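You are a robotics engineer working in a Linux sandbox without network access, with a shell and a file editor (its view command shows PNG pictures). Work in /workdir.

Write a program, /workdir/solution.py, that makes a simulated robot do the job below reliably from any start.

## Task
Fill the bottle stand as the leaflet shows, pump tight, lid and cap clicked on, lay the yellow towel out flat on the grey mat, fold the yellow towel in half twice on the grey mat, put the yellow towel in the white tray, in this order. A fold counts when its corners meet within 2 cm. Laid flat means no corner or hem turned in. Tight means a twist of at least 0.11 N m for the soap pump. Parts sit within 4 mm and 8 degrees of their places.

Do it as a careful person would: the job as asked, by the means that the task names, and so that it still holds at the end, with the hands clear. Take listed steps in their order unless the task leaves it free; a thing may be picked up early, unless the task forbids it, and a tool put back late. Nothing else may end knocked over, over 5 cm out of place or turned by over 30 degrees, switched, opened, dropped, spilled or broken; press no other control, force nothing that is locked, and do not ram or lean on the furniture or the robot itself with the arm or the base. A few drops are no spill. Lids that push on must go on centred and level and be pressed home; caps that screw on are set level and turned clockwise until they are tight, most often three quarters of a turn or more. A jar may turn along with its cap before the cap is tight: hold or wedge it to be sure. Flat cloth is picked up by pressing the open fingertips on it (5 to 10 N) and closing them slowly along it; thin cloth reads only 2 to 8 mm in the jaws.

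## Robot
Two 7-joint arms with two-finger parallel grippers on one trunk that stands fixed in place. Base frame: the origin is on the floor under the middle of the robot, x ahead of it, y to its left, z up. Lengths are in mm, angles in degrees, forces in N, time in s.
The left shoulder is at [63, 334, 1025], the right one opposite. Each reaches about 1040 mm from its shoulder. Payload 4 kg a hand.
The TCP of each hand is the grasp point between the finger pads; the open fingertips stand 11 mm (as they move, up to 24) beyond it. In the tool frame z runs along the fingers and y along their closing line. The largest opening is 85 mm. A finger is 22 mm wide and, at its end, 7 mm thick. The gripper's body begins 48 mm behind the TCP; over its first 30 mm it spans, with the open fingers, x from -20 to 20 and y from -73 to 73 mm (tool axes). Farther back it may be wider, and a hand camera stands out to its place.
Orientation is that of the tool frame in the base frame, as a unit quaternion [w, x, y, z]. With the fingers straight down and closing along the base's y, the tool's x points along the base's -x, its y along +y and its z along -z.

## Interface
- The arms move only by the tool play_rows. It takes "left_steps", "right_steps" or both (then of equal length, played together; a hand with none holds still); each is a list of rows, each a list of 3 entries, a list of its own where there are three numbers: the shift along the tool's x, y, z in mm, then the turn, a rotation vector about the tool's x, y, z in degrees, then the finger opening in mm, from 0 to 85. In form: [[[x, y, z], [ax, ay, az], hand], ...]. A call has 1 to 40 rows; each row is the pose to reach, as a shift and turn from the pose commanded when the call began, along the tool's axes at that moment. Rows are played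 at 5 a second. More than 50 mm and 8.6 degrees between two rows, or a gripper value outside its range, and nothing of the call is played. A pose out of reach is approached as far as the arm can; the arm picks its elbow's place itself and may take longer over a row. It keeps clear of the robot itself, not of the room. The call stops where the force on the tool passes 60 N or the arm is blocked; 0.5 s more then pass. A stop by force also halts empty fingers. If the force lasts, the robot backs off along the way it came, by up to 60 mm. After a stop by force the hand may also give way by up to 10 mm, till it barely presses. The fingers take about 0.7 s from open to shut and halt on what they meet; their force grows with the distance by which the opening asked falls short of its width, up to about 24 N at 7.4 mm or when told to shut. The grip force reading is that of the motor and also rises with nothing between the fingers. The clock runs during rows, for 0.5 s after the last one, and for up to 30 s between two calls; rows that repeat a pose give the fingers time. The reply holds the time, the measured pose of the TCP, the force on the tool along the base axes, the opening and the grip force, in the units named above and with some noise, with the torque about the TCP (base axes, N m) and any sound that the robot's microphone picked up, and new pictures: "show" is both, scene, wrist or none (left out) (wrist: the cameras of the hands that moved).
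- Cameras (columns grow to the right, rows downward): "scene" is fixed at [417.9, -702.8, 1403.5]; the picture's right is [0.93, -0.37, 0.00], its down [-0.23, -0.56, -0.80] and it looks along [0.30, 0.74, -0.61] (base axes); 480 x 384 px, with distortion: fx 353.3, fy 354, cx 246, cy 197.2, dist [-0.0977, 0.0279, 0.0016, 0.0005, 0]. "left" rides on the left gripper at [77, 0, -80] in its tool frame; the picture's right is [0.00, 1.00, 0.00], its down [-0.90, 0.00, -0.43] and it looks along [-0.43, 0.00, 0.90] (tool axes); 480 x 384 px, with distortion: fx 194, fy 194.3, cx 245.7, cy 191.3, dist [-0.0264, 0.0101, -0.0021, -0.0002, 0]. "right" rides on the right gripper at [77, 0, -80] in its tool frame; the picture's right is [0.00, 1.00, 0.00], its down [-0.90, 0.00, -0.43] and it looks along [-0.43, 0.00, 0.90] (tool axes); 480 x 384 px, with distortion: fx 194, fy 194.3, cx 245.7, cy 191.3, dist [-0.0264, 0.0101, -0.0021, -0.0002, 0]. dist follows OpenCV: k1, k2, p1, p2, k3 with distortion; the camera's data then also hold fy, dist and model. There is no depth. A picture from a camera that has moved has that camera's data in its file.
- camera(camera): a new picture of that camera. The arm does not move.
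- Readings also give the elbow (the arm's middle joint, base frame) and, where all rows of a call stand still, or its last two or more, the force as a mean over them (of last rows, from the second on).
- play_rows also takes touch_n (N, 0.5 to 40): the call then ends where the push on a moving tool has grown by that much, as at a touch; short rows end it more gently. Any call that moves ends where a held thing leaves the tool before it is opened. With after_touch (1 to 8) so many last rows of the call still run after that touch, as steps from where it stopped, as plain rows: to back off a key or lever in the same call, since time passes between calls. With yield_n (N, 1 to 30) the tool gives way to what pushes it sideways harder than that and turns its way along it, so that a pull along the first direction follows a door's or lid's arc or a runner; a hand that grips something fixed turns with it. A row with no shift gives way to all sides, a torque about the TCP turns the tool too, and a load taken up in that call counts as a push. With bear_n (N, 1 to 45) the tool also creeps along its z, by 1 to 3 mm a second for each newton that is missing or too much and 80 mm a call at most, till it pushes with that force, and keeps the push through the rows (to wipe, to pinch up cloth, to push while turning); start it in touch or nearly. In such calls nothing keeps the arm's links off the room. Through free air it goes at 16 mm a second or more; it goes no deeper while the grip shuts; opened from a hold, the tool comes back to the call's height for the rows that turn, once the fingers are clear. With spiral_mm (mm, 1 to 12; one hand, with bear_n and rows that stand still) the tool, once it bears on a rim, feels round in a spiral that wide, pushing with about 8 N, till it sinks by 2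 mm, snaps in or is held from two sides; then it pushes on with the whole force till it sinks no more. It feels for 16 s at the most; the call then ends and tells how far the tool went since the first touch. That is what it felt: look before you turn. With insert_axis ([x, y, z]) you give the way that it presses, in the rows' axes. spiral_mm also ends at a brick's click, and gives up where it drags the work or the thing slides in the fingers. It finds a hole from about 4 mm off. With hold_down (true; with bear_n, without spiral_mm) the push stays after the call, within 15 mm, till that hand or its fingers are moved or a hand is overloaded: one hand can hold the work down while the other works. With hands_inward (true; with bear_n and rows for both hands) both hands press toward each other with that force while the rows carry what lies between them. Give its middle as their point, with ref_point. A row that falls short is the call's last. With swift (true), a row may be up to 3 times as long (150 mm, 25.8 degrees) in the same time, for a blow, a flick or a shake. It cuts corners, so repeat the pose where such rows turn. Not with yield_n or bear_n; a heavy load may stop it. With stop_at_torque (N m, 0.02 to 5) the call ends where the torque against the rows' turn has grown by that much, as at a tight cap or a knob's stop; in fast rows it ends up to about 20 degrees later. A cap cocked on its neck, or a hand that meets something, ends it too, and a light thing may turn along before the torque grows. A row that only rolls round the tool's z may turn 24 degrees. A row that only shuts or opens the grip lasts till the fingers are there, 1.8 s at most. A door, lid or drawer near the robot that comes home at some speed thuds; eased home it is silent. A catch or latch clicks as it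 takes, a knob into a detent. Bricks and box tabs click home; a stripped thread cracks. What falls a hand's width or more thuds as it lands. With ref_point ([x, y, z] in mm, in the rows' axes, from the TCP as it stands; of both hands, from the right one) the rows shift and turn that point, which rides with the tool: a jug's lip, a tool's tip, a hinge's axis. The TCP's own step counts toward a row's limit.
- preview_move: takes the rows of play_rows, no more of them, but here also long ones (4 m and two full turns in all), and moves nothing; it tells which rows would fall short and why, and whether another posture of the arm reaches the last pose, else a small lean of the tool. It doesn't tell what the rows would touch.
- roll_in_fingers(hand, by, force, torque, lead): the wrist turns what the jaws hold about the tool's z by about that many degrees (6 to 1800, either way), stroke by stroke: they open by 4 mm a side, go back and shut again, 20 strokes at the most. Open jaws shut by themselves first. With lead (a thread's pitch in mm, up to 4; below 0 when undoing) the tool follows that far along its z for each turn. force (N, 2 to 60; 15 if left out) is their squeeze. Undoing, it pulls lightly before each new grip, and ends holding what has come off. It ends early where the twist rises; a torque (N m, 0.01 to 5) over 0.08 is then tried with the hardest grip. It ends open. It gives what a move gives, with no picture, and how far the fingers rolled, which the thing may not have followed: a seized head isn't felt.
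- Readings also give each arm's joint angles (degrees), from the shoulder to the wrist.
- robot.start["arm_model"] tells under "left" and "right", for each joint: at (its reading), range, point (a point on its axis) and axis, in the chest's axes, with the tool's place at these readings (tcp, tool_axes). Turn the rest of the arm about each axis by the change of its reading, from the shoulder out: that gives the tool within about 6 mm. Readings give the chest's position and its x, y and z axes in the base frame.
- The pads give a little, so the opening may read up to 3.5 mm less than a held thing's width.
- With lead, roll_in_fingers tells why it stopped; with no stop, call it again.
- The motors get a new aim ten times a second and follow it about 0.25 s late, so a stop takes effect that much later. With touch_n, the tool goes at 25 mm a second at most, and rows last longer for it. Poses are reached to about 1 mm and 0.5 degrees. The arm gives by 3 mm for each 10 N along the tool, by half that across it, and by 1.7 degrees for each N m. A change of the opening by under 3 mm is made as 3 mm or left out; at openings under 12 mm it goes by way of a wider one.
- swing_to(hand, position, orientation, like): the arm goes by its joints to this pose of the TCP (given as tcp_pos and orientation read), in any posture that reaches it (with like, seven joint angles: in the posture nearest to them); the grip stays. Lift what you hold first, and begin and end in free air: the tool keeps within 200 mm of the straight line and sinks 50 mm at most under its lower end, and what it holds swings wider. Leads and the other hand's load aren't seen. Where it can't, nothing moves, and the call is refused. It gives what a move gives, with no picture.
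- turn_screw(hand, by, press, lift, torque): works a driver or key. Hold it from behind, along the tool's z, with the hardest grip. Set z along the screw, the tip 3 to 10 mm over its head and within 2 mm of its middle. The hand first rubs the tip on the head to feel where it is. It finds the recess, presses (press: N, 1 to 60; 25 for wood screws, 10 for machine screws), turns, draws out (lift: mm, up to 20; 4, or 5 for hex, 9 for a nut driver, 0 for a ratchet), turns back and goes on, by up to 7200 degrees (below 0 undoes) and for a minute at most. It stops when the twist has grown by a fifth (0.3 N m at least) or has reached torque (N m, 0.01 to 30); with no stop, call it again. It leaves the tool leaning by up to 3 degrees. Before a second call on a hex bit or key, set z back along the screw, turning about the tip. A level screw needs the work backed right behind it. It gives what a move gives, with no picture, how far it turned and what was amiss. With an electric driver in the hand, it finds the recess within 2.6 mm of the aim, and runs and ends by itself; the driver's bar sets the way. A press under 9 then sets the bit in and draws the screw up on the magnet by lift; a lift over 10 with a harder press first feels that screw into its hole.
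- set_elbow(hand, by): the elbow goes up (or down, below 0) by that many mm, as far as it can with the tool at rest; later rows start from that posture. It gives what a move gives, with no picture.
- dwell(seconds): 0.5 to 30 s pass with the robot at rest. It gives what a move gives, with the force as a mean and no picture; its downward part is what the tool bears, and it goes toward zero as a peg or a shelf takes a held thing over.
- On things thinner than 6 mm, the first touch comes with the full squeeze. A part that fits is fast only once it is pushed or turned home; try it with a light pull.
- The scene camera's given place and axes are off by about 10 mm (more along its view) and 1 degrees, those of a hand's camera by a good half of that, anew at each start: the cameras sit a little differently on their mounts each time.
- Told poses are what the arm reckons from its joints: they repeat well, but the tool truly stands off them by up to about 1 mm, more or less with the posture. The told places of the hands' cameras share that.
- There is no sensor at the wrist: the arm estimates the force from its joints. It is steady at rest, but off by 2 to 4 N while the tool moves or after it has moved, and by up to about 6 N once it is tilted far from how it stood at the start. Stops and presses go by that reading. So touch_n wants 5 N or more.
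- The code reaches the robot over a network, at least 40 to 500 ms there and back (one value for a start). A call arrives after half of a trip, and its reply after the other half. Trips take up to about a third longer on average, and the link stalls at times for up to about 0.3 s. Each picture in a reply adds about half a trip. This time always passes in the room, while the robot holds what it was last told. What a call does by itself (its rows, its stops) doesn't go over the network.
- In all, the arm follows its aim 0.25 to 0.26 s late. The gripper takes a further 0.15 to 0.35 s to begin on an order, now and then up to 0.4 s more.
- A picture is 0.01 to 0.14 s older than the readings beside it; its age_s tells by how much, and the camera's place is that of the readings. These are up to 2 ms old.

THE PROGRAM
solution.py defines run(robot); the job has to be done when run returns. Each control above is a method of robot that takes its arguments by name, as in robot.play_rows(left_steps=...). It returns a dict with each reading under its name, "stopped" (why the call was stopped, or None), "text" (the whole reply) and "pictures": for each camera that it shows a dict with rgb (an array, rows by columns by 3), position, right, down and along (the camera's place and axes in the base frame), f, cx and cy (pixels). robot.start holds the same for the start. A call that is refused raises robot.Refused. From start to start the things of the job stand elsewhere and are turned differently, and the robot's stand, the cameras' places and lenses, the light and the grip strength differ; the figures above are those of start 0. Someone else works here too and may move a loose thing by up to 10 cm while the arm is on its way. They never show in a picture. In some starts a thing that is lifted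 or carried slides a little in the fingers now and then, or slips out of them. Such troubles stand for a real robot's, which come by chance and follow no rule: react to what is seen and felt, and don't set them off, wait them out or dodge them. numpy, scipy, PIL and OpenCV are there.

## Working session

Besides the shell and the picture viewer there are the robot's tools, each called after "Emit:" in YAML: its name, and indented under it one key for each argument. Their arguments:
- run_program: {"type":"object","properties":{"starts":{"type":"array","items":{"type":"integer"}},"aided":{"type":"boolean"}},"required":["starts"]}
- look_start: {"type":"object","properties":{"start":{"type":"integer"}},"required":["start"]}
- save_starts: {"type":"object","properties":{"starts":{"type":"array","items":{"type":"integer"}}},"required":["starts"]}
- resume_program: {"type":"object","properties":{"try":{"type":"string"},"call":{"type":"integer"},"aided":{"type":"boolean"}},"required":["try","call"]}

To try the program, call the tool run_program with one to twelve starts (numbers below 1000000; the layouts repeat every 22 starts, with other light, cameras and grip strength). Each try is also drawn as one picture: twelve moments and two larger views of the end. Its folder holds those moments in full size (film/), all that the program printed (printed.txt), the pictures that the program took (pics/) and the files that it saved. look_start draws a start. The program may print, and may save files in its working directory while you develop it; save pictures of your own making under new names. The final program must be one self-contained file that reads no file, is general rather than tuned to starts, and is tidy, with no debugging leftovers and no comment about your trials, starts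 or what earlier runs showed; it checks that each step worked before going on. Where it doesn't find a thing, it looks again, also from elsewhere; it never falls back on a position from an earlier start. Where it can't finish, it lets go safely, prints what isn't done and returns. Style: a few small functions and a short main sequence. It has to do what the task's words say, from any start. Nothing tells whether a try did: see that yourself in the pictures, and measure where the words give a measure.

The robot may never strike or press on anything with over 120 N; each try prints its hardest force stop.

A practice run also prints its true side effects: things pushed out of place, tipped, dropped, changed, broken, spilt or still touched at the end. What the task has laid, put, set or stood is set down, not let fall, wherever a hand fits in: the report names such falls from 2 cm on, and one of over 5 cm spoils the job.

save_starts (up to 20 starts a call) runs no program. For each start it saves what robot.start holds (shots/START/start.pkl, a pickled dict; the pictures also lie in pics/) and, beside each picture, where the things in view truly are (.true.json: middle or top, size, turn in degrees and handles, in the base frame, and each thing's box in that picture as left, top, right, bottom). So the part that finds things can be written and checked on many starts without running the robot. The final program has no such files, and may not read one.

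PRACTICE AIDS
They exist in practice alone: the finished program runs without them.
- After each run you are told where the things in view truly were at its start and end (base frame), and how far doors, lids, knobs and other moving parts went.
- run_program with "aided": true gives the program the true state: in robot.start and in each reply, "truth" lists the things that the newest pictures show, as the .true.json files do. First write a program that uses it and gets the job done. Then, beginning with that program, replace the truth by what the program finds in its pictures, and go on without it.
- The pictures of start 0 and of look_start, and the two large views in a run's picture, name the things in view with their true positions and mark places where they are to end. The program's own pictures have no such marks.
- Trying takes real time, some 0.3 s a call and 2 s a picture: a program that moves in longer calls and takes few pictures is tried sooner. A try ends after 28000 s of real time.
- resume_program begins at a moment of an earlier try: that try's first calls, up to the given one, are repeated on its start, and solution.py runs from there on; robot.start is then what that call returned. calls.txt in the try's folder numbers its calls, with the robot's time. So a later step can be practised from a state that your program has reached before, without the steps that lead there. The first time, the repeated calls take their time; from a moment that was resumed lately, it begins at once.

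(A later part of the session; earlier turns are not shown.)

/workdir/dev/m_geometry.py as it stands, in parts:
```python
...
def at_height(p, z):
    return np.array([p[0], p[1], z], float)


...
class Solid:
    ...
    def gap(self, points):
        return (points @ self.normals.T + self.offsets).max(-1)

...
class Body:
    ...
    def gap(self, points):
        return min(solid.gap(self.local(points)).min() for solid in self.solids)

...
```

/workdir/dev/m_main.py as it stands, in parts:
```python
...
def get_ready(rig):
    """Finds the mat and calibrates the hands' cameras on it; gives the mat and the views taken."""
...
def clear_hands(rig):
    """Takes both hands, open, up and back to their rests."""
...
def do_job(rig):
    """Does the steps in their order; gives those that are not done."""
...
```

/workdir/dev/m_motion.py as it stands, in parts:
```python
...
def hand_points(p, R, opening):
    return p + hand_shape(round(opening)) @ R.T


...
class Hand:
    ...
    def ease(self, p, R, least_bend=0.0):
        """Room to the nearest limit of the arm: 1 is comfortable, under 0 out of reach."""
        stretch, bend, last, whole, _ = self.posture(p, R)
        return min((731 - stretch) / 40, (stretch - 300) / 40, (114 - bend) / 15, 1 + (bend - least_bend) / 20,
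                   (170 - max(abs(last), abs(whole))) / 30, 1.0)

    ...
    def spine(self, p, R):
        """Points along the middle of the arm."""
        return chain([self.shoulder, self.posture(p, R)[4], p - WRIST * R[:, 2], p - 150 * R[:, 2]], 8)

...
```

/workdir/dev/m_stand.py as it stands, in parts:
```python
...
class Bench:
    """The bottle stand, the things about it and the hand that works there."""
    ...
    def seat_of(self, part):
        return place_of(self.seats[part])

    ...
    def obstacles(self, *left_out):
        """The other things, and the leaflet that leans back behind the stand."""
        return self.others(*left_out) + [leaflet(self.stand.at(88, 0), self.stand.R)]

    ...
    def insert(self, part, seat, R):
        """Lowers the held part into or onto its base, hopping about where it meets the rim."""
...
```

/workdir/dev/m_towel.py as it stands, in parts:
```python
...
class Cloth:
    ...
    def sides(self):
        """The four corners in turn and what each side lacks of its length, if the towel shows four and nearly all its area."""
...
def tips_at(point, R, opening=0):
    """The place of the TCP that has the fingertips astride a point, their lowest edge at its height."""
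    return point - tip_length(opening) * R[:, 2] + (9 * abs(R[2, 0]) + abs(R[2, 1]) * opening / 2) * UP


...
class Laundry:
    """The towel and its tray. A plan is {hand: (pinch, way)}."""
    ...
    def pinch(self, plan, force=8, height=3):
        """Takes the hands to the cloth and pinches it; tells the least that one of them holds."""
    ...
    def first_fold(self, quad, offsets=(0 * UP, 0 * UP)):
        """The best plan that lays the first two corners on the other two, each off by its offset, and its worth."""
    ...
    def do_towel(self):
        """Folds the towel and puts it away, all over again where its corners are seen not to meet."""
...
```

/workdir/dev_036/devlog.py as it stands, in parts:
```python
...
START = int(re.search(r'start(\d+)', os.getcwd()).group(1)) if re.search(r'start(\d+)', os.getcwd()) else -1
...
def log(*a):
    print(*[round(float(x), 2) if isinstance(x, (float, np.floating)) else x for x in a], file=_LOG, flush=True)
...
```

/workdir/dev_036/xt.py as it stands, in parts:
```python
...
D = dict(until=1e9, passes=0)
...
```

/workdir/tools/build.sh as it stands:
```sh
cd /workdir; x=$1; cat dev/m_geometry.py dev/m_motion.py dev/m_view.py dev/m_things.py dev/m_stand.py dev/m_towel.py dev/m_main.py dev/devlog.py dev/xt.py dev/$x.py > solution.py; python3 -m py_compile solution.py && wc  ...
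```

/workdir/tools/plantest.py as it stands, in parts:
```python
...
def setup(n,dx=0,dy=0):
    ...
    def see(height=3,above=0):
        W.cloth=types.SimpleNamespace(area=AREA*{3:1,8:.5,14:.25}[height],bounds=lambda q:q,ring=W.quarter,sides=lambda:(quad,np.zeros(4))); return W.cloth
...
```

```bash
cd /workdir; grep -h "PLAN\|UNHANDY" runs/036_start10[69]/log.txt runs/035_start18/log.txt runs/035_start21/log.txt | grep "fold\|UNHANDY" | cut -c1-130; cat > /tmp/p2.py <<'EOF'
import sys; sys.path.insert(0,'/workdir/tools')
from plantest import *
for n in (18,21):
    W,T=setup(n); print({k:(v.get('top') or v.get('centre')) for k,v in T.items() if k in('bottle stand','grey mat')}, W.obstacles[0].p, W.side)
    quad=W.see().sides()[0]
    ways=[np.roll(quad[::step], k, 0) for k, step in product(range(4), (1, -1))]
    worth,q=max(((W.first_fold(t)[0],t) for t in ways),key=itemgetter(0))
    plan=W.first_fold(q)[1]
    poses = {hand: [(tips_at(at_height(pinch.point, W.top + 3), pinch.axes, pinch.opening), pinch.axes), *way] for hand, (pinch, way) in plan.items()}
    print(worth,[[round(h.ease(p,R,25),2) for p,R in poses[h]] for h in plan])
    print([round(cdist(*(h.spine(*pose) for h,pose in zip(W.rig.hands,pair))).min()) for pair in zip(*poses.values())])
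    print([[round(b.gap(np.concatenate([hand_points(p,R,10) for p,R in poses[h]]))) for b in W.obstacles] for h in plan])
EOF
python3 /tmp/p2.py
```

```text
PLAN fold 0.17 -133.32 [('left', -43, 8, 0, 27), ('right', -45, 0, 0, 0)]
PLAN fold 0.37 135.16 [('right', -135, 8, 30, 0)]
PLAN fold 0.22 -132.9 [('left', -43, 8, 0, 29), ('right', -44, 0, 0, 0)]
PLAN fold 0.37 135.28 [('right', -135, 8, 30, 0)]
PLAN unfold 0.46 0.39 ['right'] [[559.0, -326.0], [348.0, -539.0]]
PLAN fold 0.1 -134.78 [('left', -45, 12, 0, 29), ('right', -47, 0, 0, 0)]
PLAN fold 0.03 -134.18 [('left', -44, 8, 0, 27), ('right', -46, 0, 0, 0)]
PLAN fold -0.05 -131.55 [('left', -42, 8, 0, 29), ('right', -48, 0, 0, 0)]
{'grey mat': [499.0, -513.0, 744.0]} [ 759.2 -316.4  740. ] 1.0
0.03555562802783972 [[np.float64(0.36), np.float64(0.58), np.float64(0.55), np.float64(0.58), np.float64(0.58), np.float64(0.59)], [1.0, 1.0, 1.0, 1.0, 1.0, 1.0]]
[215, 199, 172, 148, 124, 123]
[[98, 159, 159, 125, 122, 169, 82, 293], [35, 147, 91, 51, 50, 165, 86, 43]]
{'grey mat': [499.0, -513.0, 744.0]} [ 759.2 -316.4  740. ] 1.0
3.0963592847201786e-05 [[np.float64(0.35), np.float64(0.57), np.float64(0.54), np.float64(0.57), np.float64(0.57), np.float64(0.58)], [1.0, 1.0, 1.0, 1.0, 1.0, 1.0]]
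[217, 199, 171, 146, 122, 120]
[[98, 159, 159, 125, 122, 169, 69, 293], [35, 147, 91, 51, 50, 165, 72, 43]]
```

```bash
cd /workdir; sed -n 108,135p dev/m_stand.py | cut -c1-200; cat > dev/x25.py <<'EOF'

def job(robot, rig):
    if START % 22 in (18, 21):
        D['until'] = 1400
        _init = Laundry.__init__
        def init(self, *a):
            log('BOTTLES', rig.reply['time_s']); _init(self, *a)
        Laundry.__init__ = init
        log('UNDONE', do_job(rig), rig.reply['time_s']); clear_hands(rig)
        return
    D['until'] = 800
    mat, views = get_ready(rig); B = Bench(rig, mat, views)
    parts = (B.soap, B.jar, B.gargle, B.cap, B.lid, B.pump)
    for part in parts: part.p, part.R = B.seat_of(part), B.stand.R
    W = Laundry(rig, mat, [B.stand, *parts])
    for k in range(3):
        try: W.do_towel(); log('DONE', rig.reply['time_s'])
        except Trouble as e: log('FAILED', e)
        if rig.reply['time_s'] > D['until'] - 200: break
    clear_hands(rig)
EOF
sh tools/build.sh x25; cp -r dev dev_037
```

```text
class Bench:
    """The bottle stand, the things about it and the hand that works there."""

    def __init__(self, rig, mat, views):
        self.rig, self.mat, self.hold, self.done = rig, mat, None, set()
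        self.things = self.stand, self.soap, self.jar, self.gargle, self.cap, self.lid, self.pump, self.holder = make_things()
        find_stand(self.stand, rig.nearest(mat.p), mat, views)
        self.hand = rig.nearest(self.stand.p)
        self.table = mat.p[2] - MAT_THICKNESS
        self.seats = {self.jar: Seat(self.stand, (0, -2.5, 6), 20, 8, [0]),
                      self.gargle: Seat(self.stand, (0, -69, 6), 20, 8, [0]),
                      self.soap: Seat(self.stand, (0, 65, 6), 20, 8, [0]),
                      self.pump: Seat(self.soap, (0, 0, 94.5), 86, 14, [0]),
                      self.lid: Seat(self.jar, (0, 0, 47), 8, 2.5, [0, 180]),
                      self.cap: Seat(self.gargle, (0, 0, 68), 20, 4, range(0, 360, 15))}
        self.rack = Seat(self.holder, (0, 0, 88), 92, 40, range(-150, 181, 30))

    def seat_of(self, part):
        return place_of(self.seats[part])

    def others(self, *left_out):
        return [thing for thing in self.things if thing.p is not None and thing not in left_out]

    def obstacles(self, *left_out):
        """The other things, and the leaflet that leans back behind the stand."""
        return self.others(*left_out) + [leaflet(self.stand.at(88, 0), self.stand.R)]

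    def look(self, target, azimuth, aside, above):
2126 solution.py
```

Emit:
run_program:
  starts: [111,112,113,114,116,117,119,121,124,137,128,131]
  aided: true

```text
start 111: the program ran to its end; ended at 1010 s after 461 calls; force stops 0; side effects: none; picture: runs/037_start111/film.png
truly, at the start (base frame, mm): soap bottle middle [636.0, 554.0, 791.0], turned 134.0 degrees; freshener jar middle [530.0, 497.0, 767.0], turned -52.0 degrees; gargle bottle middle [658.0, 327.0, 784.0], turned 175.0 degrees; soap pump middle [553.0, 405.0, 752.0], turned -159.0 degrees; vented lid middle [537.0, 605.0, 749.0], turned 24.0 degrees; dosing cap middle [596.0, 326.0, 752.0], turned 9.0 degrees; yellow towel middle [925.0, -182.0, 759.0], its own corners [[901.0, -207.0, 743.0], [941.0, -290.0, 744.0], [1000.0, -63.0, 743.0], [777.0, -116.0, 744.0]], 36% lying open; grey mat top [715.0, 90.0, 744.0], turned -90.0 degrees; white tray top [626.0, -247.0, 744.0], turned -90.0 degrees; white tray middle [626.0, -247.0, 752.0], turned -90.0 degrees; pump holder middle [655.0, 410.0, 791.0], turned -90.0 degrees; bottle stand middle [760.0, 413.0, 753.0], turned -90.0 degrees
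truly, at the end (base frame, mm): soap bottle middle [636.0, 554.0, 791.0], turned 134.0 degrees; freshener jar middle [530.0, 497.0, 767.0], turned -52.0 degrees; gargle bottle middle [658.0, 327.0, 784.0], turned 175.0 degrees; soap pump middle [553.0, 405.0, 752.0], turned -159.0 degrees; vented lid middle [537.0, 605.0, 749.0], turned 24.0 degrees; dosing cap middle [596.0, 326.0, 752.0], turned 9.0 degrees; yellow towel middle [667.0, 64.0, 749.0], its own corners [[544.0, -47.0, 774.0], [801.0, -101.0, 747.0], [812.0, 214.0, 750.0], [523.0, 220.0, 747.0]], 92% lying open; grey mat top [715.0, 90.0, 744.0], turned -90.0 degrees; white tray top [626.0, -247.0, 744.0], turned -90.0 degrees; white tray middle [626.0, -247.0, 752.0], turned -90.0 degrees; pump holder middle [655.0, 410.0, 791.0], turned -90.0 degrees; bottle stand middle [760.0, 413.0, 753.0], turned -90.0 degrees
Trying again: the corners of the first fold do not meet.
Trying again: the corners of the first fold do not meet.
Trying again: the corners of the second fold do not meet.
Trying again: the corners of the second fold do not meet.

start 112: the program ran to its end; ended at 850 s after 354 calls; force stops 0; side effects: none; picture: runs/037_start112/film.png
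truly, at the start (base frame, mm): soap bottle middle [693.0, 617.0, 791.0], turned 82.0 degrees; freshener jar middle [666.0, 503.0, 767.0], turned 101.0 degrees; gargle bottle middle [634.0, 327.0, 784.0], turned 13.0 degrees; soap pump middle [638.0, 427.0, 759.0], turned -29.0 degrees; vented lid middle [546.0, 441.0, 749.0], turned -177.0 degrees; dosing cap middle [566.0, 360.0, 752.0], turned 143.0 degrees; yellow towel middle [877.0, -195.0, 760.0], its own corners [[849.0, -217.0, 743.0], [896.0, -289.0, 743.0], [902.0, -82.0, 748.0], [740.0, -127.0, 774.0]], 35% lying open; grey mat top [715.0, 90.0, 744.0], turned -90.0 degrees; white tray top [645.0, -245.0, 744.0], turned -90.0 degrees; white tray middle [645.0, -245.0, 752.0], turned -90.0 degrees; pump holder middle [670.0, 428.0, 791.0], turned -78.0 degrees; bottle stand middle [760.0, 413.0, 753.0], turned -90.0 degrees
truly, at the end (base frame, mm): soap bottle middle [693.0, 617.0, 791.0], turned 82.0 degrees; freshener jar middle [666.0, 503.0, 767.0], turned 101.0 degrees; gargle bottle middle [634.0, 327.0, 784.0], turned 13.0 degrees; soap pump middle [638.0, 427.0, 759.0], turned -29.0 degrees; vented lid middle [546.0, 441.0, 749.0], turned -177.0 degrees; dosing cap middle [566.0, 360.0, 752.0], turned 143.0 degrees; yellow towel middle [699.0, 80.0, 748.0], its own corners [[871.0, -45.0, 747.0], [817.0, 246.0, 753.0], [552.0, 210.0, 749.0], [560.0, -79.0, 747.0]], 93% lying open; grey mat top [715.0, 90.0, 744.0], turned -90.0 degrees; white tray top [645.0, -245.0, 744.0], turned -90.0 degrees; white tray middle [645.0, -245.0, 752.0], turned -90.0 degrees; pump holder middle [670.0, 428.0, 791.0], turned -78.0 degrees; bottle stand middle [760.0, 413.0, 753.0], turned -90.0 degrees
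Trying again: the corners of the second fold do not meet.
Trying again: the fingers missed the towel.

start 113: the program ran to its end; ended at 983 s after 455 calls; force stops 0; side effects: none; picture: runs/037_start113/film.png
truly, at the start (base frame, mm): soap bottle middle [681.0, 643.0, 791.0], turned 97.0 degrees; freshener jar middle [547.0, 464.0, 767.0], turned 97.0 degrees; gargle bottle middle [639.0, 309.0, 784.0], turned -121.0 degrees; soap pump middle [632.0, 415.0, 752.0], turned -64.0 degrees; vented lid middle [557.0, 321.0, 749.0], turned -113.0 degrees; dosing cap middle [671.0, 530.0, 752.0], turned 136.0 degrees; yellow towel middle [937.0, -196.0, 757.0], its own corners [[906.0, -217.0, 743.0], [943.0, -298.0, 744.0], [1008.0, -88.0, 743.0], [791.0, -118.0, 744.0]], 40% lying open; grey mat top [715.0, 90.0, 744.0], turned -90.0 degrees; white tray top [637.0, -268.0, 744.0], turned -94.0 degrees; pump holder middle [658.0, 411.0, 791.0], turned -93.0 degrees; white tray middle [637.0, -268.0, 752.0], turned -94.0 degrees; bottle stand middle [760.0, 413.0, 753.0], turned -90.0 degrees
truly, at the end (base frame, mm): soap bottle middle [681.0, 643.0, 791.0], turned 97.0 degrees; freshener jar middle [547.0, 464.0, 767.0], turned 97.0 degrees; gargle bottle middle [580.0, 303.0, 761.0], turned -15.0 degrees; soap pump middle [632.0, 415.0, 752.0], turned -64.0 degrees; vented lid middle [528.0, 329.0, 749.0], turned -113.0 degrees; dosing cap middle [671.0, 530.0, 752.0], turned 136.0 degrees; yellow towel middle [698.0, 131.0, 760.0], its own corners [[582.0, 127.0, 748.0], [609.0, 166.0, 747.0], [723.0, 23.0, 747.0], [815.0, 64.0, 747.0]], 31% lying open; grey mat top [715.0, 90.0, 744.0], turned -90.0 degrees; white tray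 top [637.0, -268.0, 744.0], turned -94.0 degrees; pump holder middle [658.0, 411.0, 791.0], turned -93.0 degrees; bottle stand middle [760.0, 413.0, 753.0], turned -90.0 degrees
Trying again: the fingers missed the towel.
Trying again: the towel has slipped out of the fingers.
Trying again: the fingers missed the towel.
Trying again: the fingers missed the towel.
Trying again: the fingers missed the towel.

start 114: the program ran to its end; ended at 953 s after 441 calls; force stops 0; side effects: none; picture: runs/037_start114/film.png
truly, at the start (base frame, mm): soap bottle middle [671.0, 495.0, 791.0], turned -91.0 degrees; freshener jar middle [604.0, 317.0, 767.0], turned -155.0 degrees; gargle bottle middle [563.0, 510.0, 784.0], turned -87.0 degrees; soap pump middle [624.0, 412.0, 811.0], turned -113.0 degrees; vented lid middle [624.0, 610.0, 749.0], turned 159.0 degrees; dosing cap middle [547.0, 620.0, 752.0], turned -35.0 degrees; yellow towel middle [877.0, -195.0, 760.0], its own corners [[849.0, -217.0, 743.0], [896.0, -289.0, 743.0], [902.0, -82.0, 748.0], [736.0, -127.0, 771.0]], 35% lying open; grey mat top [715.0, 90.0, 744.0], turned -90.0 degrees; white tray top [641.0, -256.0, 744.0], turned -90.0 degrees; pump holder middle [632.0, 409.0, 791.0], turned -113.0 degrees; white tray middle [641.0, -256.0, 752.0], turned -90.0 degrees; bottle stand middle [760.0, 413.0, 753.0], turned -90.0 degrees
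truly, at the end (base frame, mm): soap bottle middle [671.0, 495.0, 791.0], turned -91.0 degrees; freshener jar middle [604.0, 317.0, 767.0], turned -155.0 degrees; gargle bottle middle [563.0, 510.0, 784.0], turned -87.0 degrees; soap pump middle [624.0, 412.0, 811.0], turned -113.0 degrees; vented lid middle [624.0, 610.0, 749.0], turned 159.0 degrees; dosing cap middle [547.0, 620.0, 752.0], turned -35.0 degrees; yellow towel middle [629.0, -258.0, 759.0], its own corners [[694.0, -176.0, 753.0], [692.0, -179.0, 747.0], [682.0, -175.0, 764.0], [698.0, -177.0, 758.0]], 25% lying open; grey mat top [715.0, 90.0, 744.0], turned -90.0 degrees; white tray top [639.0, -256.0, 744.0], turned -90.0 degrees; pump holder middle [632.0, 409.0, 791.0], turned -113.0 degrees
Trying again: the first fold leaves too little play for the second.
Trying again: the corners of the first fold do not meet.
Trying again: the fingers missed the towel.

start 116: the program ran to its end; ended at 813 s after 359 calls; force stops 0; side effects: none; picture: runs/037_start116/film.png
truly, at the start (base frame, mm): soap bottle middle [681.0, 463.0, 791.0], turned -5.0 degrees; freshener jar middle [702.0, 629.0, 767.0], turned 99.0 degrees; gargle bottle middle [670.0, 344.0, 784.0], turned -67.0 degrees; soap pump middle [582.0, 332.0, 811.0], turned -96.0 degrees; vented lid middle [554.0, 425.0, 749.0], turned 46.0 degrees; dosing cap middle [538.0, 529.0, 752.0], turned -80.0 degrees; yellow towel middle [945.0, -211.0, 761.0], its own corners [[906.0, -226.0, 743.0], [973.0, -305.0, 743.0], [1001.0, -77.0, 743.0], [830.0, -128.0, 743.0]], 33% lying open; grey mat top [715.0, 90.0, 744.0], turned -90.0 degrees; white tray top [632.0, -256.0, 744.0], turned -95.0 degrees;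 pump holder middle [591.0, 331.0, 791.0], turned -96.0 degrees; white tray middle [632.0, -256.0, 752.0], turned -95.0 degrees
truly, at the end (base frame, mm): soap bottle middle [681.0, 463.0, 791.0], turned -5.0 degrees; freshener jar middle [702.0, 629.0, 767.0], turned 99.0 degrees; gargle bottle middle [670.0, 344.0, 784.0], turned -67.0 degrees; soap pump middle [582.0, 332.0, 811.0], turned -96.0 degrees; vented lid middle [554.0, 425.0, 749.0], turned 46.0 degrees; dosing cap middle [538.0, 529.0, 752.0], turned -80.0 degrees; yellow towel middle [700.0, 82.0, 747.0], its own corners [[843.0, -77.0, 754.0], [555.0, -71.0, 747.0], [557.0, 240.0, 747.0], [849.0, 238.0, 751.0]], 99% lying open; grey mat top [715.0, 90.0, 744.0], turned -90.0 degrees; white tray top [632.0, -256.0, 744.0], turned -95.0 degrees; pump holder middle [591.0, 331.0, 791.0], turned -96.0 degrees; white tray middle [632.0, -256.0, 752.0], turned -95.0 degrees; bottle stand middle [760.0, 413.0, 753.0], turned -90.0 degrees
Trying again: the first fold leaves too little play for the second.
Trying again: the corners of the first fold do not meet.

start 117: the program ran to its end; ended at 980 s after 408 calls; force stops 0; side effects: none; picture: runs/037_start117/film.png
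truly, at the start (base frame, mm): soap bottle middle [535.0, 387.0, 791.0], turned -85.0 degrees; freshener jar middle [692.0, 607.0, 767.0], turned -52.0 degrees; gargle bottle middle [667.0, 321.0, 784.0], turned -94.0 degrees; soap pump middle [665.0, 468.0, 752.0], turned 41.0 degrees; vented lid middle [586.0, 583.0, 749.0], turned 122.0 degrees; dosing cap middle [550.0, 454.0, 752.0], turned -1.0 degrees; yellow towel middle [940.0, -180.0, 759.0], its own corners [[910.0, -195.0, 743.0], [945.0, -278.0, 743.0], [1005.0, -63.0, 744.0], [793.0, -103.0, 746.0]], 36% lying open; grey mat top [715.0, 90.0, 744.0], turned -90.0 degrees; white tray top [640.0, -284.0, 744.0], turned -88.0 degrees; pump holder middle [649.0, 398.0, 791.0], turned -100.0 degrees; white tray middle [640.0, -284.0, 752.0], turned -88.0 degrees
truly, at the end (base frame, mm): soap bottle middle [535.0, 387.0, 791.0], turned -85.0 degrees; freshener jar middle [692.0, 607.0, 767.0], turned -52.0 degrees; gargle bottle middle [667.0, 321.0, 784.0], turned -94.0 degrees; soap pump middle [665.0, 468.0, 752.0], turned 41.0 degrees; vented lid middle [586.0, 583.0, 749.0], turned 122.0 degrees; dosing cap middle [550.0, 454.0, 752.0], turned -1.0 degrees; yellow towel middle [680.0, 88.0, 751.0], its own corners [[753.0, -59.0, 747.0], [540.0, -53.0, 758.0], [531.0, 207.0, 749.0], [814.0, 250.0, 748.0]], 82% lying open; grey mat top [715.0, 90.0, 744.0], turned -90.0 degrees; white tray top [640.0, -284.0, 744.0], turned -88.0 degrees; pump holder middle [649.0, 398.0, 791.0], turned -100.0 degrees; white tray middle [640.0, -284.0, 752.0], turned -88.0 degrees; bottle stand middle [760.0, 413.0, 753.0], turned -90.0 degrees
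Trying again: the fingers missed a layer of the towel.
Trying again: a corner of the folded towel is turned in.
Trying again: a corner of the folded towel is turned in.

start 119: the program ran to its end; ended at 803 s after 357 calls; force stops 0; side effects: none; picture: runs/037_start119/film.png
truly, at the start (base frame, mm): soap bottle middle [655.0, 498.0, 791.0], turned -90.0 degrees; freshener jar middle [554.0, 430.0, 767.0], turned -86.0 degrees; gargle bottle middle [674.0, 327.0, 784.0], turned -90.0 degrees; soap pump middle [702.0, 574.0, 752.0], turned 179.0 degrees; vented lid middle [553.0, 353.0, 749.0], turned 106.0 degrees; dosing cap middle [592.0, 547.0, 752.0], turned -88.0 degrees; yellow towel middle [931.0, -182.0, 759.0], its own corners [[890.0, -199.0, 743.0], [958.0, -278.0, 743.0], [970.0, -43.0, 744.0], [800.0, -101.0, 747.0]], 37% lying open; grey mat top [715.0, 90.0, 744.0], turned -90.0 degrees; white tray top [642.0, -293.0, 744.0], turned -92.0 degrees; white tray middle [642.0, -293.0, 752.0], turned -92.0 degrees; pump holder middle [655.0, 410.0, 791.0], turned -90.0 degrees
truly, at the end (base frame, mm): soap bottle middle [655.0, 498.0, 791.0], turned -90.0 degrees; freshener jar middle [554.0, 430.0, 767.0], turned -86.0 degrees; gargle bottle middle [674.0, 327.0, 784.0], turned -90.0 degrees; soap pump middle [702.0, 574.0, 752.0], turned 179.0 degrees; vented lid middle [553.0, 353.0, 749.0], turned 106.0 degrees; dosing cap middle [592.0, 547.0, 752.0], turned -88.0 degrees; yellow towel middle [635.0, -294.0, 762.0], its own corners [[689.0, -208.0, 751.0], [693.0, -224.0, 747.0], [678.0, -209.0, 762.0], [698.0, -209.0, 757.0]], 23% lying open; grey mat top [715.0, 90.0, 744.0], turned -90.0 degrees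; white tray top [641.0, -293.0, 744.0], turned -92.0 degrees; pump holder middle [655.0, 410.0, 791.0], turned -90.0 degrees
Trying again: the corners of the second fold do not meet.

start 121: the program ran to its end; ended at 976 s after 442 calls; force stops 0; side effects: none; picture: runs/037_start121/film.png
truly, at the start (base frame, mm): soap bottle middle [729.0, 580.0, 791.0], turned 173.0 degrees; freshener jar middle [547.0, 467.0, 767.0], turned 178.0 degrees; gargle bottle middle [667.0, 357.0, 784.0], turned 176.0 degrees; soap pump middle [595.0, 394.0, 752.0], turned -174.0 degrees; vented lid middle [561.0, 583.0, 749.0], turned 125.0 degrees; dosing cap middle [552.0, 312.0, 752.0], turned 40.0 degrees; yellow towel middle [877.0, -195.0, 760.0], its own corners [[849.0, -217.0, 743.0], [896.0, -289.0, 743.0], [902.0, -82.0, 748.0], [737.0, -127.0, 773.0]], 35% lying open; grey mat top [715.0, 90.0, 744.0], turned -90.0 degrees; white tray top [640.0, -252.0, 744.0], turned -88.0 degrees; pump holder middle [655.0, 425.0, 791.0], turned -88.0 degrees; bottle stand middle [760.0, 413.0, 753.0], turned -90.0 degrees; white tray middle [640.0, -252.0, 752.0], turned -88.0 degrees
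truly, at the end (base frame, mm): soap bottle middle [729.0, 580.0, 791.0], turned 173.0 degrees; freshener jar middle [547.0, 467.0, 767.0], turned 178.0 degrees; gargle bottle middle [667.0, 357.0, 784.0], turned 176.0 degrees; soap pump middle [595.0, 394.0, 752.0], turned -174.0 degrees; vented lid middle [561.0, 583.0, 749.0], turned 125.0 degrees; dosing cap middle [552.0, 312.0, 752.0], turned 40.0 degrees; yellow towel middle [681.0, 115.0, 758.0], its own corners [[672.0, 10.0, 754.0], [764.0, 136.0, 750.0], [560.0, 184.0, 747.0], [678.0, 174.0, 762.0]], 38% lying open; grey mat top [715.0, 90.0, 744.0], turned -90.0 degrees; white tray top [640.0, -252.0, 744.0], turned -88.0 degrees; white tray middle [640.0, -252.0, 752.0], turned -88.0 degrees; pump holder middle [655.0, 425.0, 791.0], turned -88.0 degrees; bottle stand middle [760.0, 413.0, 753.0], turned -90.0 degrees
Trying again: the corners of the second fold do not meet.
Trying again: the corners of the second fold do not meet.
Trying again: a move stopped: out of reach.

start 124: the program ran to its end; ended at 824 s after 334 calls; force stops 0; side effects: none; picture: runs/037_start124/film.png
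truly, at the start (base frame, mm): soap bottle middle [716.0, 580.0, 791.0], turned -30.0 degrees; freshener jar middle [602.0, 571.0, 767.0], turned -112.0 degrees; gargle bottle middle [674.0, 338.0, 784.0], turned -87.0 degrees; soap pump middle [641.0, 454.0, 752.0], turned -179.0 degrees; vented lid middle [545.0, 434.0, 749.0], turned -53.0 degrees; dosing cap middle [580.0, 341.0, 752.0], turned 131.0 degrees; yellow towel middle [934.0, -191.0, 760.0], its own corners [[894.0, -226.0, 743.0], [979.0, -285.0, 743.0], [978.0, -50.0, 745.0], [804.0, -179.0, 743.0]], 34% lying open; grey mat top [715.0, 90.0, 744.0], turned -90.0 degrees; white tray top [636.0, -261.0, 744.0], turned -89.0 degrees; pump holder middle [633.0, 431.0, 791.0], turned -95.0 degrees; bottle stand middle [760.0, 413.0, 753.0], turned -90.0 degrees; white tray middle [636.0, -261.0, 752.0], turned -89.0 degrees
truly, at the end (base frame, mm): soap bottle middle [716.0, 580.0, 791.0], turned -30.0 degrees; freshener jar middle [602.0, 571.0, 767.0], turned -112.0 degrees; gargle bottle middle [674.0, 338.0, 784.0], turned -87.0 degrees; soap pump middle [641.0, 454.0, 752.0], turned -179.0 degrees; vented lid middle [545.0, 434.0, 749.0], turned -53.0 degrees; dosing cap middle [580.0, 341.0, 752.0], turned 131.0 degrees; yellow towel middle [727.0, 75.0, 750.0], its own corners [[616.0, -87.0, 748.0], [846.0, -72.0, 748.0], [835.0, 224.0, 755.0], [607.0, 228.0, 748.0]], 76% lying open; grey mat top [715.0, 90.0, 744.0], turned -90.0 degrees; white tray top [636.0, -261.0, 744.0], turned -89.0 degrees; white tray middle [636.0, -261.0, 752.0], turned -89.0 degrees; pump holder middle [633.0, 431.0, 791.0], turned -95.0 degrees; bottle stand middle [760.0, 413.0, 753.0], turned -90.0 degrees
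Trying again: the first fold leaves too little play for the second.

start 137: the program ran to its end; ended at 856 s after 385 calls; force stops 0; side effects: none; picture: runs/037_start137/film.png
truly, at the start (base frame, mm): soap bottle middle [637.0, 380.0, 791.0], turned 61.0 degrees; freshener jar middle [591.0, 291.0, 767.0], turned -81.0 degrees; gargle bottle middle [621.0, 130.0, 784.0], turned -76.0 degrees; soap pump middle [508.0, 372.0, 752.0], turned 103.0 degrees; vented lid middle [541.0, 189.0, 749.0], turned -83.0 degrees; dosing cap middle [539.0, 113.0, 752.0], turned -142.0 degrees; yellow towel middle [944.0, -442.0, 759.0], its own corners [[912.0, -443.0, 743.0], [939.0, -536.0, 743.0], [1068.0, -354.0, 744.0], [847.0, -320.0, 744.0]], 39% lying open; grey mat top [715.0, -110.0, 744.0], turned -90.0 degrees; white tray top [626.0, -435.0, 744.0], turned -91.0 degrees; pump holder middle [655.0, 210.0, 791.0], turned -90.0 degrees; bottle stand middle [760.0, 213.0, 753.0], turned -90.0 degrees; white tray middle [626.0, -435.0, 752.0], turned -91.0 degrees
truly, at the end (base frame, mm): soap bottle middle [637.0, 380.0, 791.0], turned 61.0 degrees; freshener jar middle [591.0, 291.0, 767.0], turned -81.0 degrees; gargle bottle middle [631.0, 132.0, 784.0], turned -68.0 degrees; soap pump middle [508.0, 372.0, 752.0], turned 103.0 degrees; vented lid middle [541.0, 189.0, 749.0], turned -83.0 degrees; dosing cap middle [539.0, 113.0, 752.0], turned -142.0 degrees; yellow towel middle [628.0, -441.0, 761.0], its own corners [[689.0, -358.0, 752.0], [686.0, -351.0, 759.0], [688.0, -368.0, 764.0], [684.0, -358.0, 747.0]], 24% lying open; grey mat top [715.0, -110.0, 744.0], turned -90.0 degrees; white tray top [626.0, -435.0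, 744.0], turned -91.0 degrees; white tray middle [626.0, -435.0, 752.0], turned -91.0 degrees
Trying again: the first fold leaves too little play for the second.

start 128: the program ran to its end; ended at 1771 s after 689 calls; force stops 0; side effects: none; picture: runs/037_start128/film.png
truly, at the start (base frame, mm): soap bottle middle [870.0, -208.0, 791.0], turned 21.0 degrees; freshener jar middle [721.0, -88.0, 767.0], turned 125.0 degrees; gargle bottle middle [628.0, -300.0, 784.0], turned -141.0 degrees; soap pump middle [662.0, -124.0, 752.0], turned -132.0 degrees; vented lid middle [548.0, -178.0, 749.0], turned -21.0 degrees; dosing cap middle [583.0, -250.0, 752.0], turned -177.0 degrees; yellow towel middle [468.0, -842.0, 758.0], its own corners [[424.0, -835.0, 743.0], [402.0, -918.0, 743.0], [593.0, -803.0, 743.0], [414.0, -684.0, 749.0]], 41% lying open; grey mat top [499.0, -513.0, 744.0], turned -135.0 degrees; white tray top [182.0, -719.0, 744.0], turned -138.0 degrees; bottle stand middle [759.0, -316.0, 753.0], turned -135.0 degrees
truly, at the end (base frame, mm): soap bottle middle [614.0, -527.0, 795.0], turned -94.0 degrees; freshener jar middle [754.0, -320.0, 773.0], turned -136.0 degrees; gargle bottle middle [708.0, -368.0, 790.0], turned -135.0 degrees; soap pump middle [449.0, -579.0, 756.0], turned -84.0 degrees; vented lid middle [754.0, -320.0, 801.0], turned -135.0 degrees; dosing cap middle [708.0, -368.0, 825.0], turned 153.0 degrees; yellow towel middle [468.0, -842.0, 758.0], its own corners [[424.0, -835.0, 743.0], [402.0, -918.0, 743.0], [593.0, -803.0, 743.0], [414.0, -684.0, 749.0]], 41% lying open; grey mat top [499.0, -513.0, 744.0], turned -135.0 degrees; white tray top [182.0, -719.0, 744.0], turned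 -138.0 degrees; white tray middle [182.0, -719.0, 752.0], turned -138.0 degrees
Trying again: the soap bottle does not go home.
Trying again: the fingers missed the soap bottle.
Trying again: the fingers missed the soap bottle.
Trying again: the fingers missed the soap bottle.
Trying again: the fingers missed the soap bottle.
Trying again: the fingers missed the soap bottle.
Trying again: the fingers missed the soap bottle.
Trying again: the soap pump does not go home.
Trying again: the fingers missed the soap pump.
Trying again: the fingers missed the soap pump.
Trying again: the fingers missed the soap pump.

start 131: the program ran to its end; ended at 970 s after 460 calls; force stops 0; side effects: none; picture: runs/037_start131/film.png
truly, at the start (base frame, mm): soap bottle middle [703.0, -115.0, 791.0], turned 159.0 degrees; freshener jar middle [627.0, -171.0, 767.0], turned -114.0 degrees; gargle bottle middle [905.0, -186.0, 784.0], turned -131.0 degrees; soap pump middle [739.0, -182.0, 752.0], turned 41.0 degrees; vented lid middle [635.0, -296.0, 749.0], turned -168.0 degrees; dosing cap middle [577.0, -245.0, 752.0], turned 150.0 degrees; yellow towel middle [436.0, -889.0, 759.0], its own corners [[386.0, -865.0, 743.0], [368.0, -952.0, 743.0], [582.0, -913.0, 745.0], [446.0, -743.0, 743.0]], 36% lying open; grey mat top [499.0, -513.0, 744.0], turned -135.0 degrees; white tray top [197.0, -709.0, 744.0], turned -137.0 degrees; pump holder middle [694.0, -234.0, 791.0], turned -131.0 degrees; bottle stand middle [759.0, -316.0, 753.0], turned -135.0 degrees
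truly, at the end (base frame, mm): soap bottle middle [805.0, -270.0, 797.0], turned -137.0 degrees; freshener jar middle [757.0, -317.0, 773.0], turned -133.0 degrees; gargle bottle middle [711.0, -364.0, 790.0], turned -135.0 degrees; soap pump middle [799.0, -263.0, 818.0], turned -140.0 degrees; vented lid middle [757.0, -317.0, 801.0], turned 44.0 degrees; dosing cap middle [711.0, -364.0, 825.0], turned 104.0 degrees; yellow towel middle [197.0, -705.0, 758.0], its own corners [[301.0, -719.0, 754.0], [298.0, -718.0, 759.0], [288.0, -705.0, 766.0], [301.0, -712.0, 750.0]], 24% lying open; grey mat top [499.0, -513.0, 744.0], turned -135.0 degrees; white tray top [197.0, -709.0, 744.0], turned -137.0 degrees; white tray middle [197.0, -709.0, 752.0], turned -137.0 degrees
Trying again: the corners of the first fold do not meet.
```

```bash
cd /workdir; for d in runs/037_start*; do echo "== $d $(grep '^#' $d/log.txt | tail -1 | cut -d' ' -f1-3)"; grep -h "^DONE\|^FAILED\|^TROUBLE\|^BOTTLES\|^UNDONE\|^TIME\|Error" $d/log.txt | cut -c1-90 | tr '\n' ';'; echo; done
```

```text
== runs/037_start111 #461 t=None rt=2989
TROUBLE the corners of the first fold do not meet;TROUBLE the corners of the first fold do not meet;TROUBLE the corners of the second fold do not meet;TROUBLE the corners of the second fold do not meet;TIME;
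== runs/037_start112 #354 t=None rt=2855
TROUBLE the corners of the second fold do not meet;TROUBLE the fingers missed the towel;TIME;
== runs/037_start113 #455 t=None rt=3365
DONE 268.2;TROUBLE the fingers missed the towel;TROUBLE the towel has slipped out of the fingers;TROUBLE the fingers missed the towel;TROUBLE the fingers missed the towel;TROUBLE the fingers missed the towel;TIME;
== runs/037_start114 #441 t=953.4 rt=3119
TROUBLE the first fold leaves too little play for the second;TROUBLE the corners of the first fold do not meet;TROUBLE the fingers missed the towel;DONE 949.9;
== runs/037_start116 #359 t=None rt=2359
TROUBLE the first fold leaves too little play for the second;DONE 459.5;TROUBLE the corners of the first fold do not meet;TIME;
== runs/037_start117 #408 t=None rt=2833
TROUBLE the fingers missed a layer of the towel;TROUBLE a corner of the folded towel is turned in;TROUBLE a corner of the folded towel is turned in;TIME;
== runs/037_start119 #357 t=802.6 rt=2519
TROUBLE the corners of the second fold do not meet;DONE 799.0;
== runs/037_start121 #442 t=None rt=3395
TROUBLE the corners of the second fold do not meet;TROUBLE the corners of the second fold do not meet;TROUBLE a move stopped: out of reach;TIME;
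== runs/037_start124 #334 t=None rt=2401
DONE 446.9;TROUBLE the first fold leaves too little play for the second;TIME;
== runs/037_start128 #689 t=None rt=3216
TROUBLE the soap bottle does not go home;TROUBLE the fingers missed the soap bottle;TROUBLE the fingers missed the soap bottle;TROUBLE the fingers missed the soap bottle;TROUBLE the fingers missed the soap bottle;TROUBLE the fingers missed the soap bottle;TROUBLE the fingers missed the soap bottle;TROUBLE the soap pump does not go home;TROUBLE the fingers missed the soap pump;TROUBLE the fingers missed the soap pump;TROUBLE the fingers missed the soap pump;BOTTLES 1754.5;TIME;
== runs/037_start131 #457 t=970.1 rt=1999
BOTTLES 662.2;TROUBLE the corners of the first fold do not meet;UNDONE [] 967.4;
== runs/037_start137 #385 t=856.2 rt=2621
DONE 299.9;TROUBLE the first fold leaves too little play for the second;DONE 852.7;
```

```bash
cd /workdir; cat > tools/fs.py <<'EOF'
import sys,glob,json,re
for p in sorted(glob.glob(f'/workdir/runs/{sys.argv[1]}_start*/log.txt')):
    n=p.split('start')[1][:-8]
    if len(sys.argv)>2 and n not in sys.argv[2:]: continue
    print('==',n); pin=''
    for l in open(p):
        if l.startswith('PLAN fold'): plan=re.findall(r"\('(.)\w+', (-?\d+), (\d+), (\d+), (\d+)\)",l); plan=' '.join(','.join(x) for x in plan)
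        if l.startswith('PINCH'): pin=' '.join(re.findall(r'\d+\.\d',l))
        if l[:3]=='F1 ':
            d=json.loads(l[3:]); a=d['after']; b=d['before']
            t=[[a[2][0]-a[0][0],a[2][1]-a[0][1]],[a[3][0]-a[1][0],a[3][1]-a[1][1]]]
            print(f" F1 n{d['n']} t{d['t']:.0f} w{pin} aim",d['aim'],'true',t,'got',[[int(x) for x in g] for g in d['got']],'base',[[a[k][j]-b[k][j] for j in (0,1)] for k in (0,1)])
        if l[:3] in('FQ ','FT '):
            d=json.loads(l[3:]); print(f" {l[:2]} n{d['n']} t{d['t']:.0f}",(plan+' w'+pin) if l[1]=='Q' else d['off'],[c[:2] for c in d['after'][1:]],'true',d['spread'],'seen',d['seen'])
        if l.startswith(('TROUBLE','DONE')): print('   ',l.strip()[:60])
EOF
python3 tools/fs.py 037 | sed 's/, /,/g' | grep -v "missed the soap"
```

```text
== 111
 F1 n80 t163 w6.0 4.3 aim [[-5.5,10.0],[18.5,7.0]] true [[0,10],[-4,2]] got [[-1,10],[-2,27]] base [[0,-1],[7,-1]]
    TROUBLE the corners of the first fold do not meet
 F1 n153 t322 w4.8 3.6 aim [[-4.8,10.5],[20.4,3.0]] true [[-8,15],[-4,-1]] got [[-10,17],[0,19]] base [[-1,-1],[8,-1]]
    TROUBLE the corners of the first fold do not meet
 F1 n243 t531 w5.3 4.3 aim [[-2.8,10.8],[19.0,-1.0]] true [[-6,10],[9,1]] got [[-5,11],[6,1]] base [[0,-1],[5,-1]]
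 FQ n258 t564 l,2,9,30,24 w9.1 [[2,11],[11,4],[-7,10]] true 19 seen 21
    TROUBLE the corners of the second fold do not meet
 F1 n375 t821 w4.3 4.3 aim [[-1.1,9.4],[20.5,0.9]] true [[1,14],[8,-1]] got [[2,15],[5,3]] base [[-5,-1],[5,0]]
 FQ n390 t853 l,3,8,30,22 w8.9 [[0,10],[8,2],[-7,-6]] true 17 seen 20
    TROUBLE the corners of the second fold do not meet
== 112
 F1 n180 t452 w4.4 4.4 aim [[-5.5,10.0],[18.5,7.0]] true [[-2,7],[-1,3]] got [[-3,7],[2,2]] base [[-3,-1],[11,-1]]
 FQ n195 t487 l,2,9,30,24 w8.0 [[3,1],[28,-4],[13,3]] true 28 seen 24
    TROUBLE the corners of the second fold do not meet
    TROUBLE the fingers missed the towel
== 113
 F1 n80 t171 w4.6 4.6 aim [[-5.5,10.0],[18.5,7.0]] true [[0,12],[0,3]] got [[2,12],[3,2]] base [[-1,-2],[9,-1]]
 FQ n95 t205 l,6,8,30,20 w10.3 [[2,3],[6,-2],[-6,-3]] true 12 seen 13
 FT n124 t268 [10.0,18.0] [[0,0],[5,-4],[-10,-4]] true 15 seen 15
    DONE 268.2
    TROUBLE the fingers missed the towel
    TROUBLE the towel has slipped out of the fingers
    TROUBLE the fingers missed the towel
    TROUBLE the fingers missed the towel
    TROUBLE the fingers missed the towel
== 114
 F1 n97 t211 w4.7 5.7 aim [[-5.5,10.0],[18.5,7.0]] true [[14,13],[15,5]] got [[14,10],[13,6]] base [[-2,1],[7,0]]
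    TROUBLE the first fold leaves too little play for the second
 F1 n170 t373 w4.4 4.4 aim [[-7.5,8.0],[20.4,6.7]] true [[-20,28],[-7,4]] got [[-22,31],[-8,5]] base [[-4,0],[14,-1]]
    TROUBLE the corners of the first fold do not meet
    TROUBLE the fingers missed the towel
 F1 n395 t854 w4.7 4.7 aim [[-5.5,10.0],[16.4,6.7]] true [[-1,11],[4,4]] got [[0,12],[5,7]] base [[-1,-1],[8,0]]
 FQ n410 t886 l,1,9,30,24 w11.7 [[5,6],[7,4],[-4,4]] true 11 seen 15
 FT n439 t950 [-10.0,-1.0] [[3,2],[6,0],[-9,6]] true 16 seen 17
    DONE 949.9
== 116
 F1 n97 t208 w4.4 5.3 aim [[-5.5,10.0],[18.5,7.0]] true [[4,13],[15,3]] got [[6,12],[18,3]] base [[-1,0],[11,-1]]
    TROUBLE the first fold leaves too little play for the second
 F1 n164 t368 w4.1 4.4 aim [[-6.4,8.0],[19.3,8.2]] true [[-4,10],[-1,5]] got [[-3,10],[6,7]] base [[-6,-2],[14,1]]
 FQ n179 t402 l,1,9,30,25 w8.3 [[6,2],[18,-2],[3,0]] true 18 seen 19
 FT n204 t460 [3.0,16.0] [[20,-3],[35,-6],[21,-4]] true 36 seen 13
    DONE 459.5
 F1 n315 t710 w4.8 4.4 aim [[-5.1,6.5],[21.3,7.0]] true [[12,16],[9,8]] got [[13,15],[9,9]] base [[-1,-1],[4,0]]
    TROUBLE the corners of the first fold do not meet
== 117
 F1 n86 t199 w4.8 5.9 aim [[-5.5,10.0],[18.5,7.0]] true [[-1,11],[12,-2]] got [[0,10],[12,0]] base [[-4,-3],[7,2]]
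    TROUBLE the fingers missed a layer of the towel
 F1 n187 t449 w4.4 5.9 aim [[-4.9,8.0],[20.5,9.3]] true [[-8,15],[-3,11]] got [[-7,15],[2,9]] base [[-3,-4],[11,-3]]
 FQ n202 t486 l,4,11,30,32 w7.9 [[11,-1],[15,0],[4,6]] true 15 seen 18
    TROUBLE a corner of the folded towel is turned in
 F1 n329 t794 w4.8 4.8 aim [[-2.9,7.6],[19.9,7.3]] true [[6,14],[10,4]] got [[8,13],[7,6]] base [[0,-1],[4,0]]
 FQ n344 t831 l,1,9,30,24 w12.1 [[5,11],[1,12],[-8,3]] true 15 seen 19
    TROUBLE a corner of the folded towel is turned in
== 119
 F1 n85 t182 w4.4 5.2 aim [[-5.5,10.0],[18.5,7.0]] true [[-2,8],[-4,4]] got [[-1,7],[0,3]] base [[-2,-1],[9,-1]]
 FQ n100 t215 l,5,8,30,20 w8.1 [[4,-1],[8,-1],[-8,-1]] true 16 seen 17
 FT n133 t283 [-9.0,-7.0] [[0,0],[4,0],[-16,10]] true 22 seen 21
    TROUBLE the corners of the second fold do not meet
 F1 n315 t707 w4.4 4.0 aim [[-4.8,10.0],[22.0,8.0]] true [[7,13],[13,3]] got [[6,13],[7,6]] base [[-1,0],[3,2]]
 FQ n330 t741 l,1,9,30,25 w7.2 [[4,15],[12,12],[-1,8]] true 17 seen 15
 FT n355 t799 [-6.0,-1.0] [[1,16],[9,13],[-10,19]] true 21 seen 18
    DONE 799.0
== 121
 F1 n98 t223 w4.5 4.8 aim [[-5.5,10.0],[18.5,7.0]] true [[0,8],[0,2]] got [[1,10],[-2,9]] base [[1,0],[5,3]]
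 FQ n113 t258 r,-5,11,30,44 w7.2 [[3,2],[11,3],[-4,3]] true 15 seen 23
    TROUBLE the corners of the second fold do not meet
 F1 n224 t502 w4.5 6.0 aim [[-5.2,10.7],[20.3,4.8]] true [[3,12],[-2,12]] got [[0,12],[0,9]] base [[-2,-1],[7,-3]]
 FQ n239 t536 l,4,8,30,22 w7.2 [[11,2],[16,9],[6,4]] true 18 seen 15
 FT n264 t594 [-2.0,0.0] [[8,-5],[9,4],[-5,3]] true 16 seen 44
    TROUBLE the corners of the second fold do not meet
    TROUBLE a move stopped: out of reach
== 124
 F1 n137 t350 w4.3 4.3 aim [[-5.5,10.0],[18.5,7.0]] true [[8,12],[-1,7]] got [[5,13],[5,6]] base [[-5,-2],[10,-2]]
 FQ n152 t386 l,2,9,30,27 w7.4 [[7,1],[19,-3],[8,-4]] true 19 seen 15
 FT n177 t447 [-9.0,0.0] [[6,-5],[13,-5],[0,-3]] true 14 seen 15
    DONE 446.9
 F1 n307 t758 w5.9 4.3 aim [[-6.3,9.0],[19.1,6.4]] true [[4,12],[8,5]] got [[5,12],[14,6]] base [[-7,-4],[14,-1]]
    TROUBLE the first fold leaves too little play for the second
== 128
    TROUBLE the soap bottle does not go home
    TROUBLE the soap pump does not go home
== 131
 F1 n353 t756 w3.5 4.1 aim [[-5.5,10.0],[18.5,7.0]] true [[2,23],[-14,22]] got [[1,25],[-14,22]] base [[-1,1],[1,-1]]
    TROUBLE the corners of the first fold do not meet
 F1 n412 t879 w4.3 4.3 aim [[-5.4,12.0],[14.5,3.0]] true [[3,12],[0,10]] got [[1,11],[3,11]] base [[-5,-4],[10,2]]
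 FQ n427 t910 r,-133,8,30,0 w8.4 [[9,2],[8,-1],[-6,-1]] true 15 seen 18
 FT n455 t967 [2.0,3.0] [[5,-5],[2,-6],[-14,-4]] true 19 seen 17
== 137
 F1 n96 t210 w4.8 5.9 aim [[-5.5,10.0],[18.5,7.0]] true [[5,15],[-5,10]] got [[3,14],[-6,11]] base [[-7,-2],[10,-1]]
 FQ n111 t243 r,-2,8,30,21 w6.7 [[10,-3],[15,1],[10,-3]] true 15 seen 13
 FT n139 t300 [1.0,-3.0] [[-1,2],[2,8],[-12,8]] true 14 seen 14
    DONE 299.9
 F1 n275 t611 w3.9 3.9 aim [[-5.6,11.6],[18.4,4.1]] true [[-7,15],[4,6]] got [[-13,14],[6,5]] base [[3,0],[9,1]]
    TROUBLE the first fold leaves too little play for the second
 F1 n344 t767 w3.9 4.5 aim [[-3.6,10.4],[18.6,4.2]] true [[4,15],[2,4]] got [[5,16],[7,2]] base [[-1,0],[11,-1]]
 FQ n359 t801 r,-3,11,30,29 w6.7 [[4,3],[14,-3],[2,-8]] true 14 seen 15
 FT n383 t853 [2.0,-6.0] [[-1,5],[7,3],[-10,3]] true 17 seen 18
    DONE 852.7
```

```bash
cd /workdir; python3 tools/lc.py 037 2>&1 | tail -22
```

```text
1 037_111:80 [-3.  1.] [[-1.0, 26.0]]
1 037_111:153 [-3. -1.] [[-0.0, 18.0]]
T 037_121:264 [-1.  1.] [[-1.0, 2.0], [36.0, -7.0]]
10 26 0 [0.5 1.4] [1.8 1.3]
10low 31 0 [0.2 1.6] [1.3 1.3]
11 26 0 [-0.2 -0.5] [1.4 1.1]
11low 5 2 [-0.1 -0.1] [0.2 0.7]
Q0 16 0 [ 0.3 -0.4] [1.2 1.3]
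Q0low 22 0 [-1. -0.] [1.1 1. ]
T0 10 0 [-0.4  0.3] [1.  1.3]
T0low 12 1 [0.6 0.8] [1.7 1. ]
```

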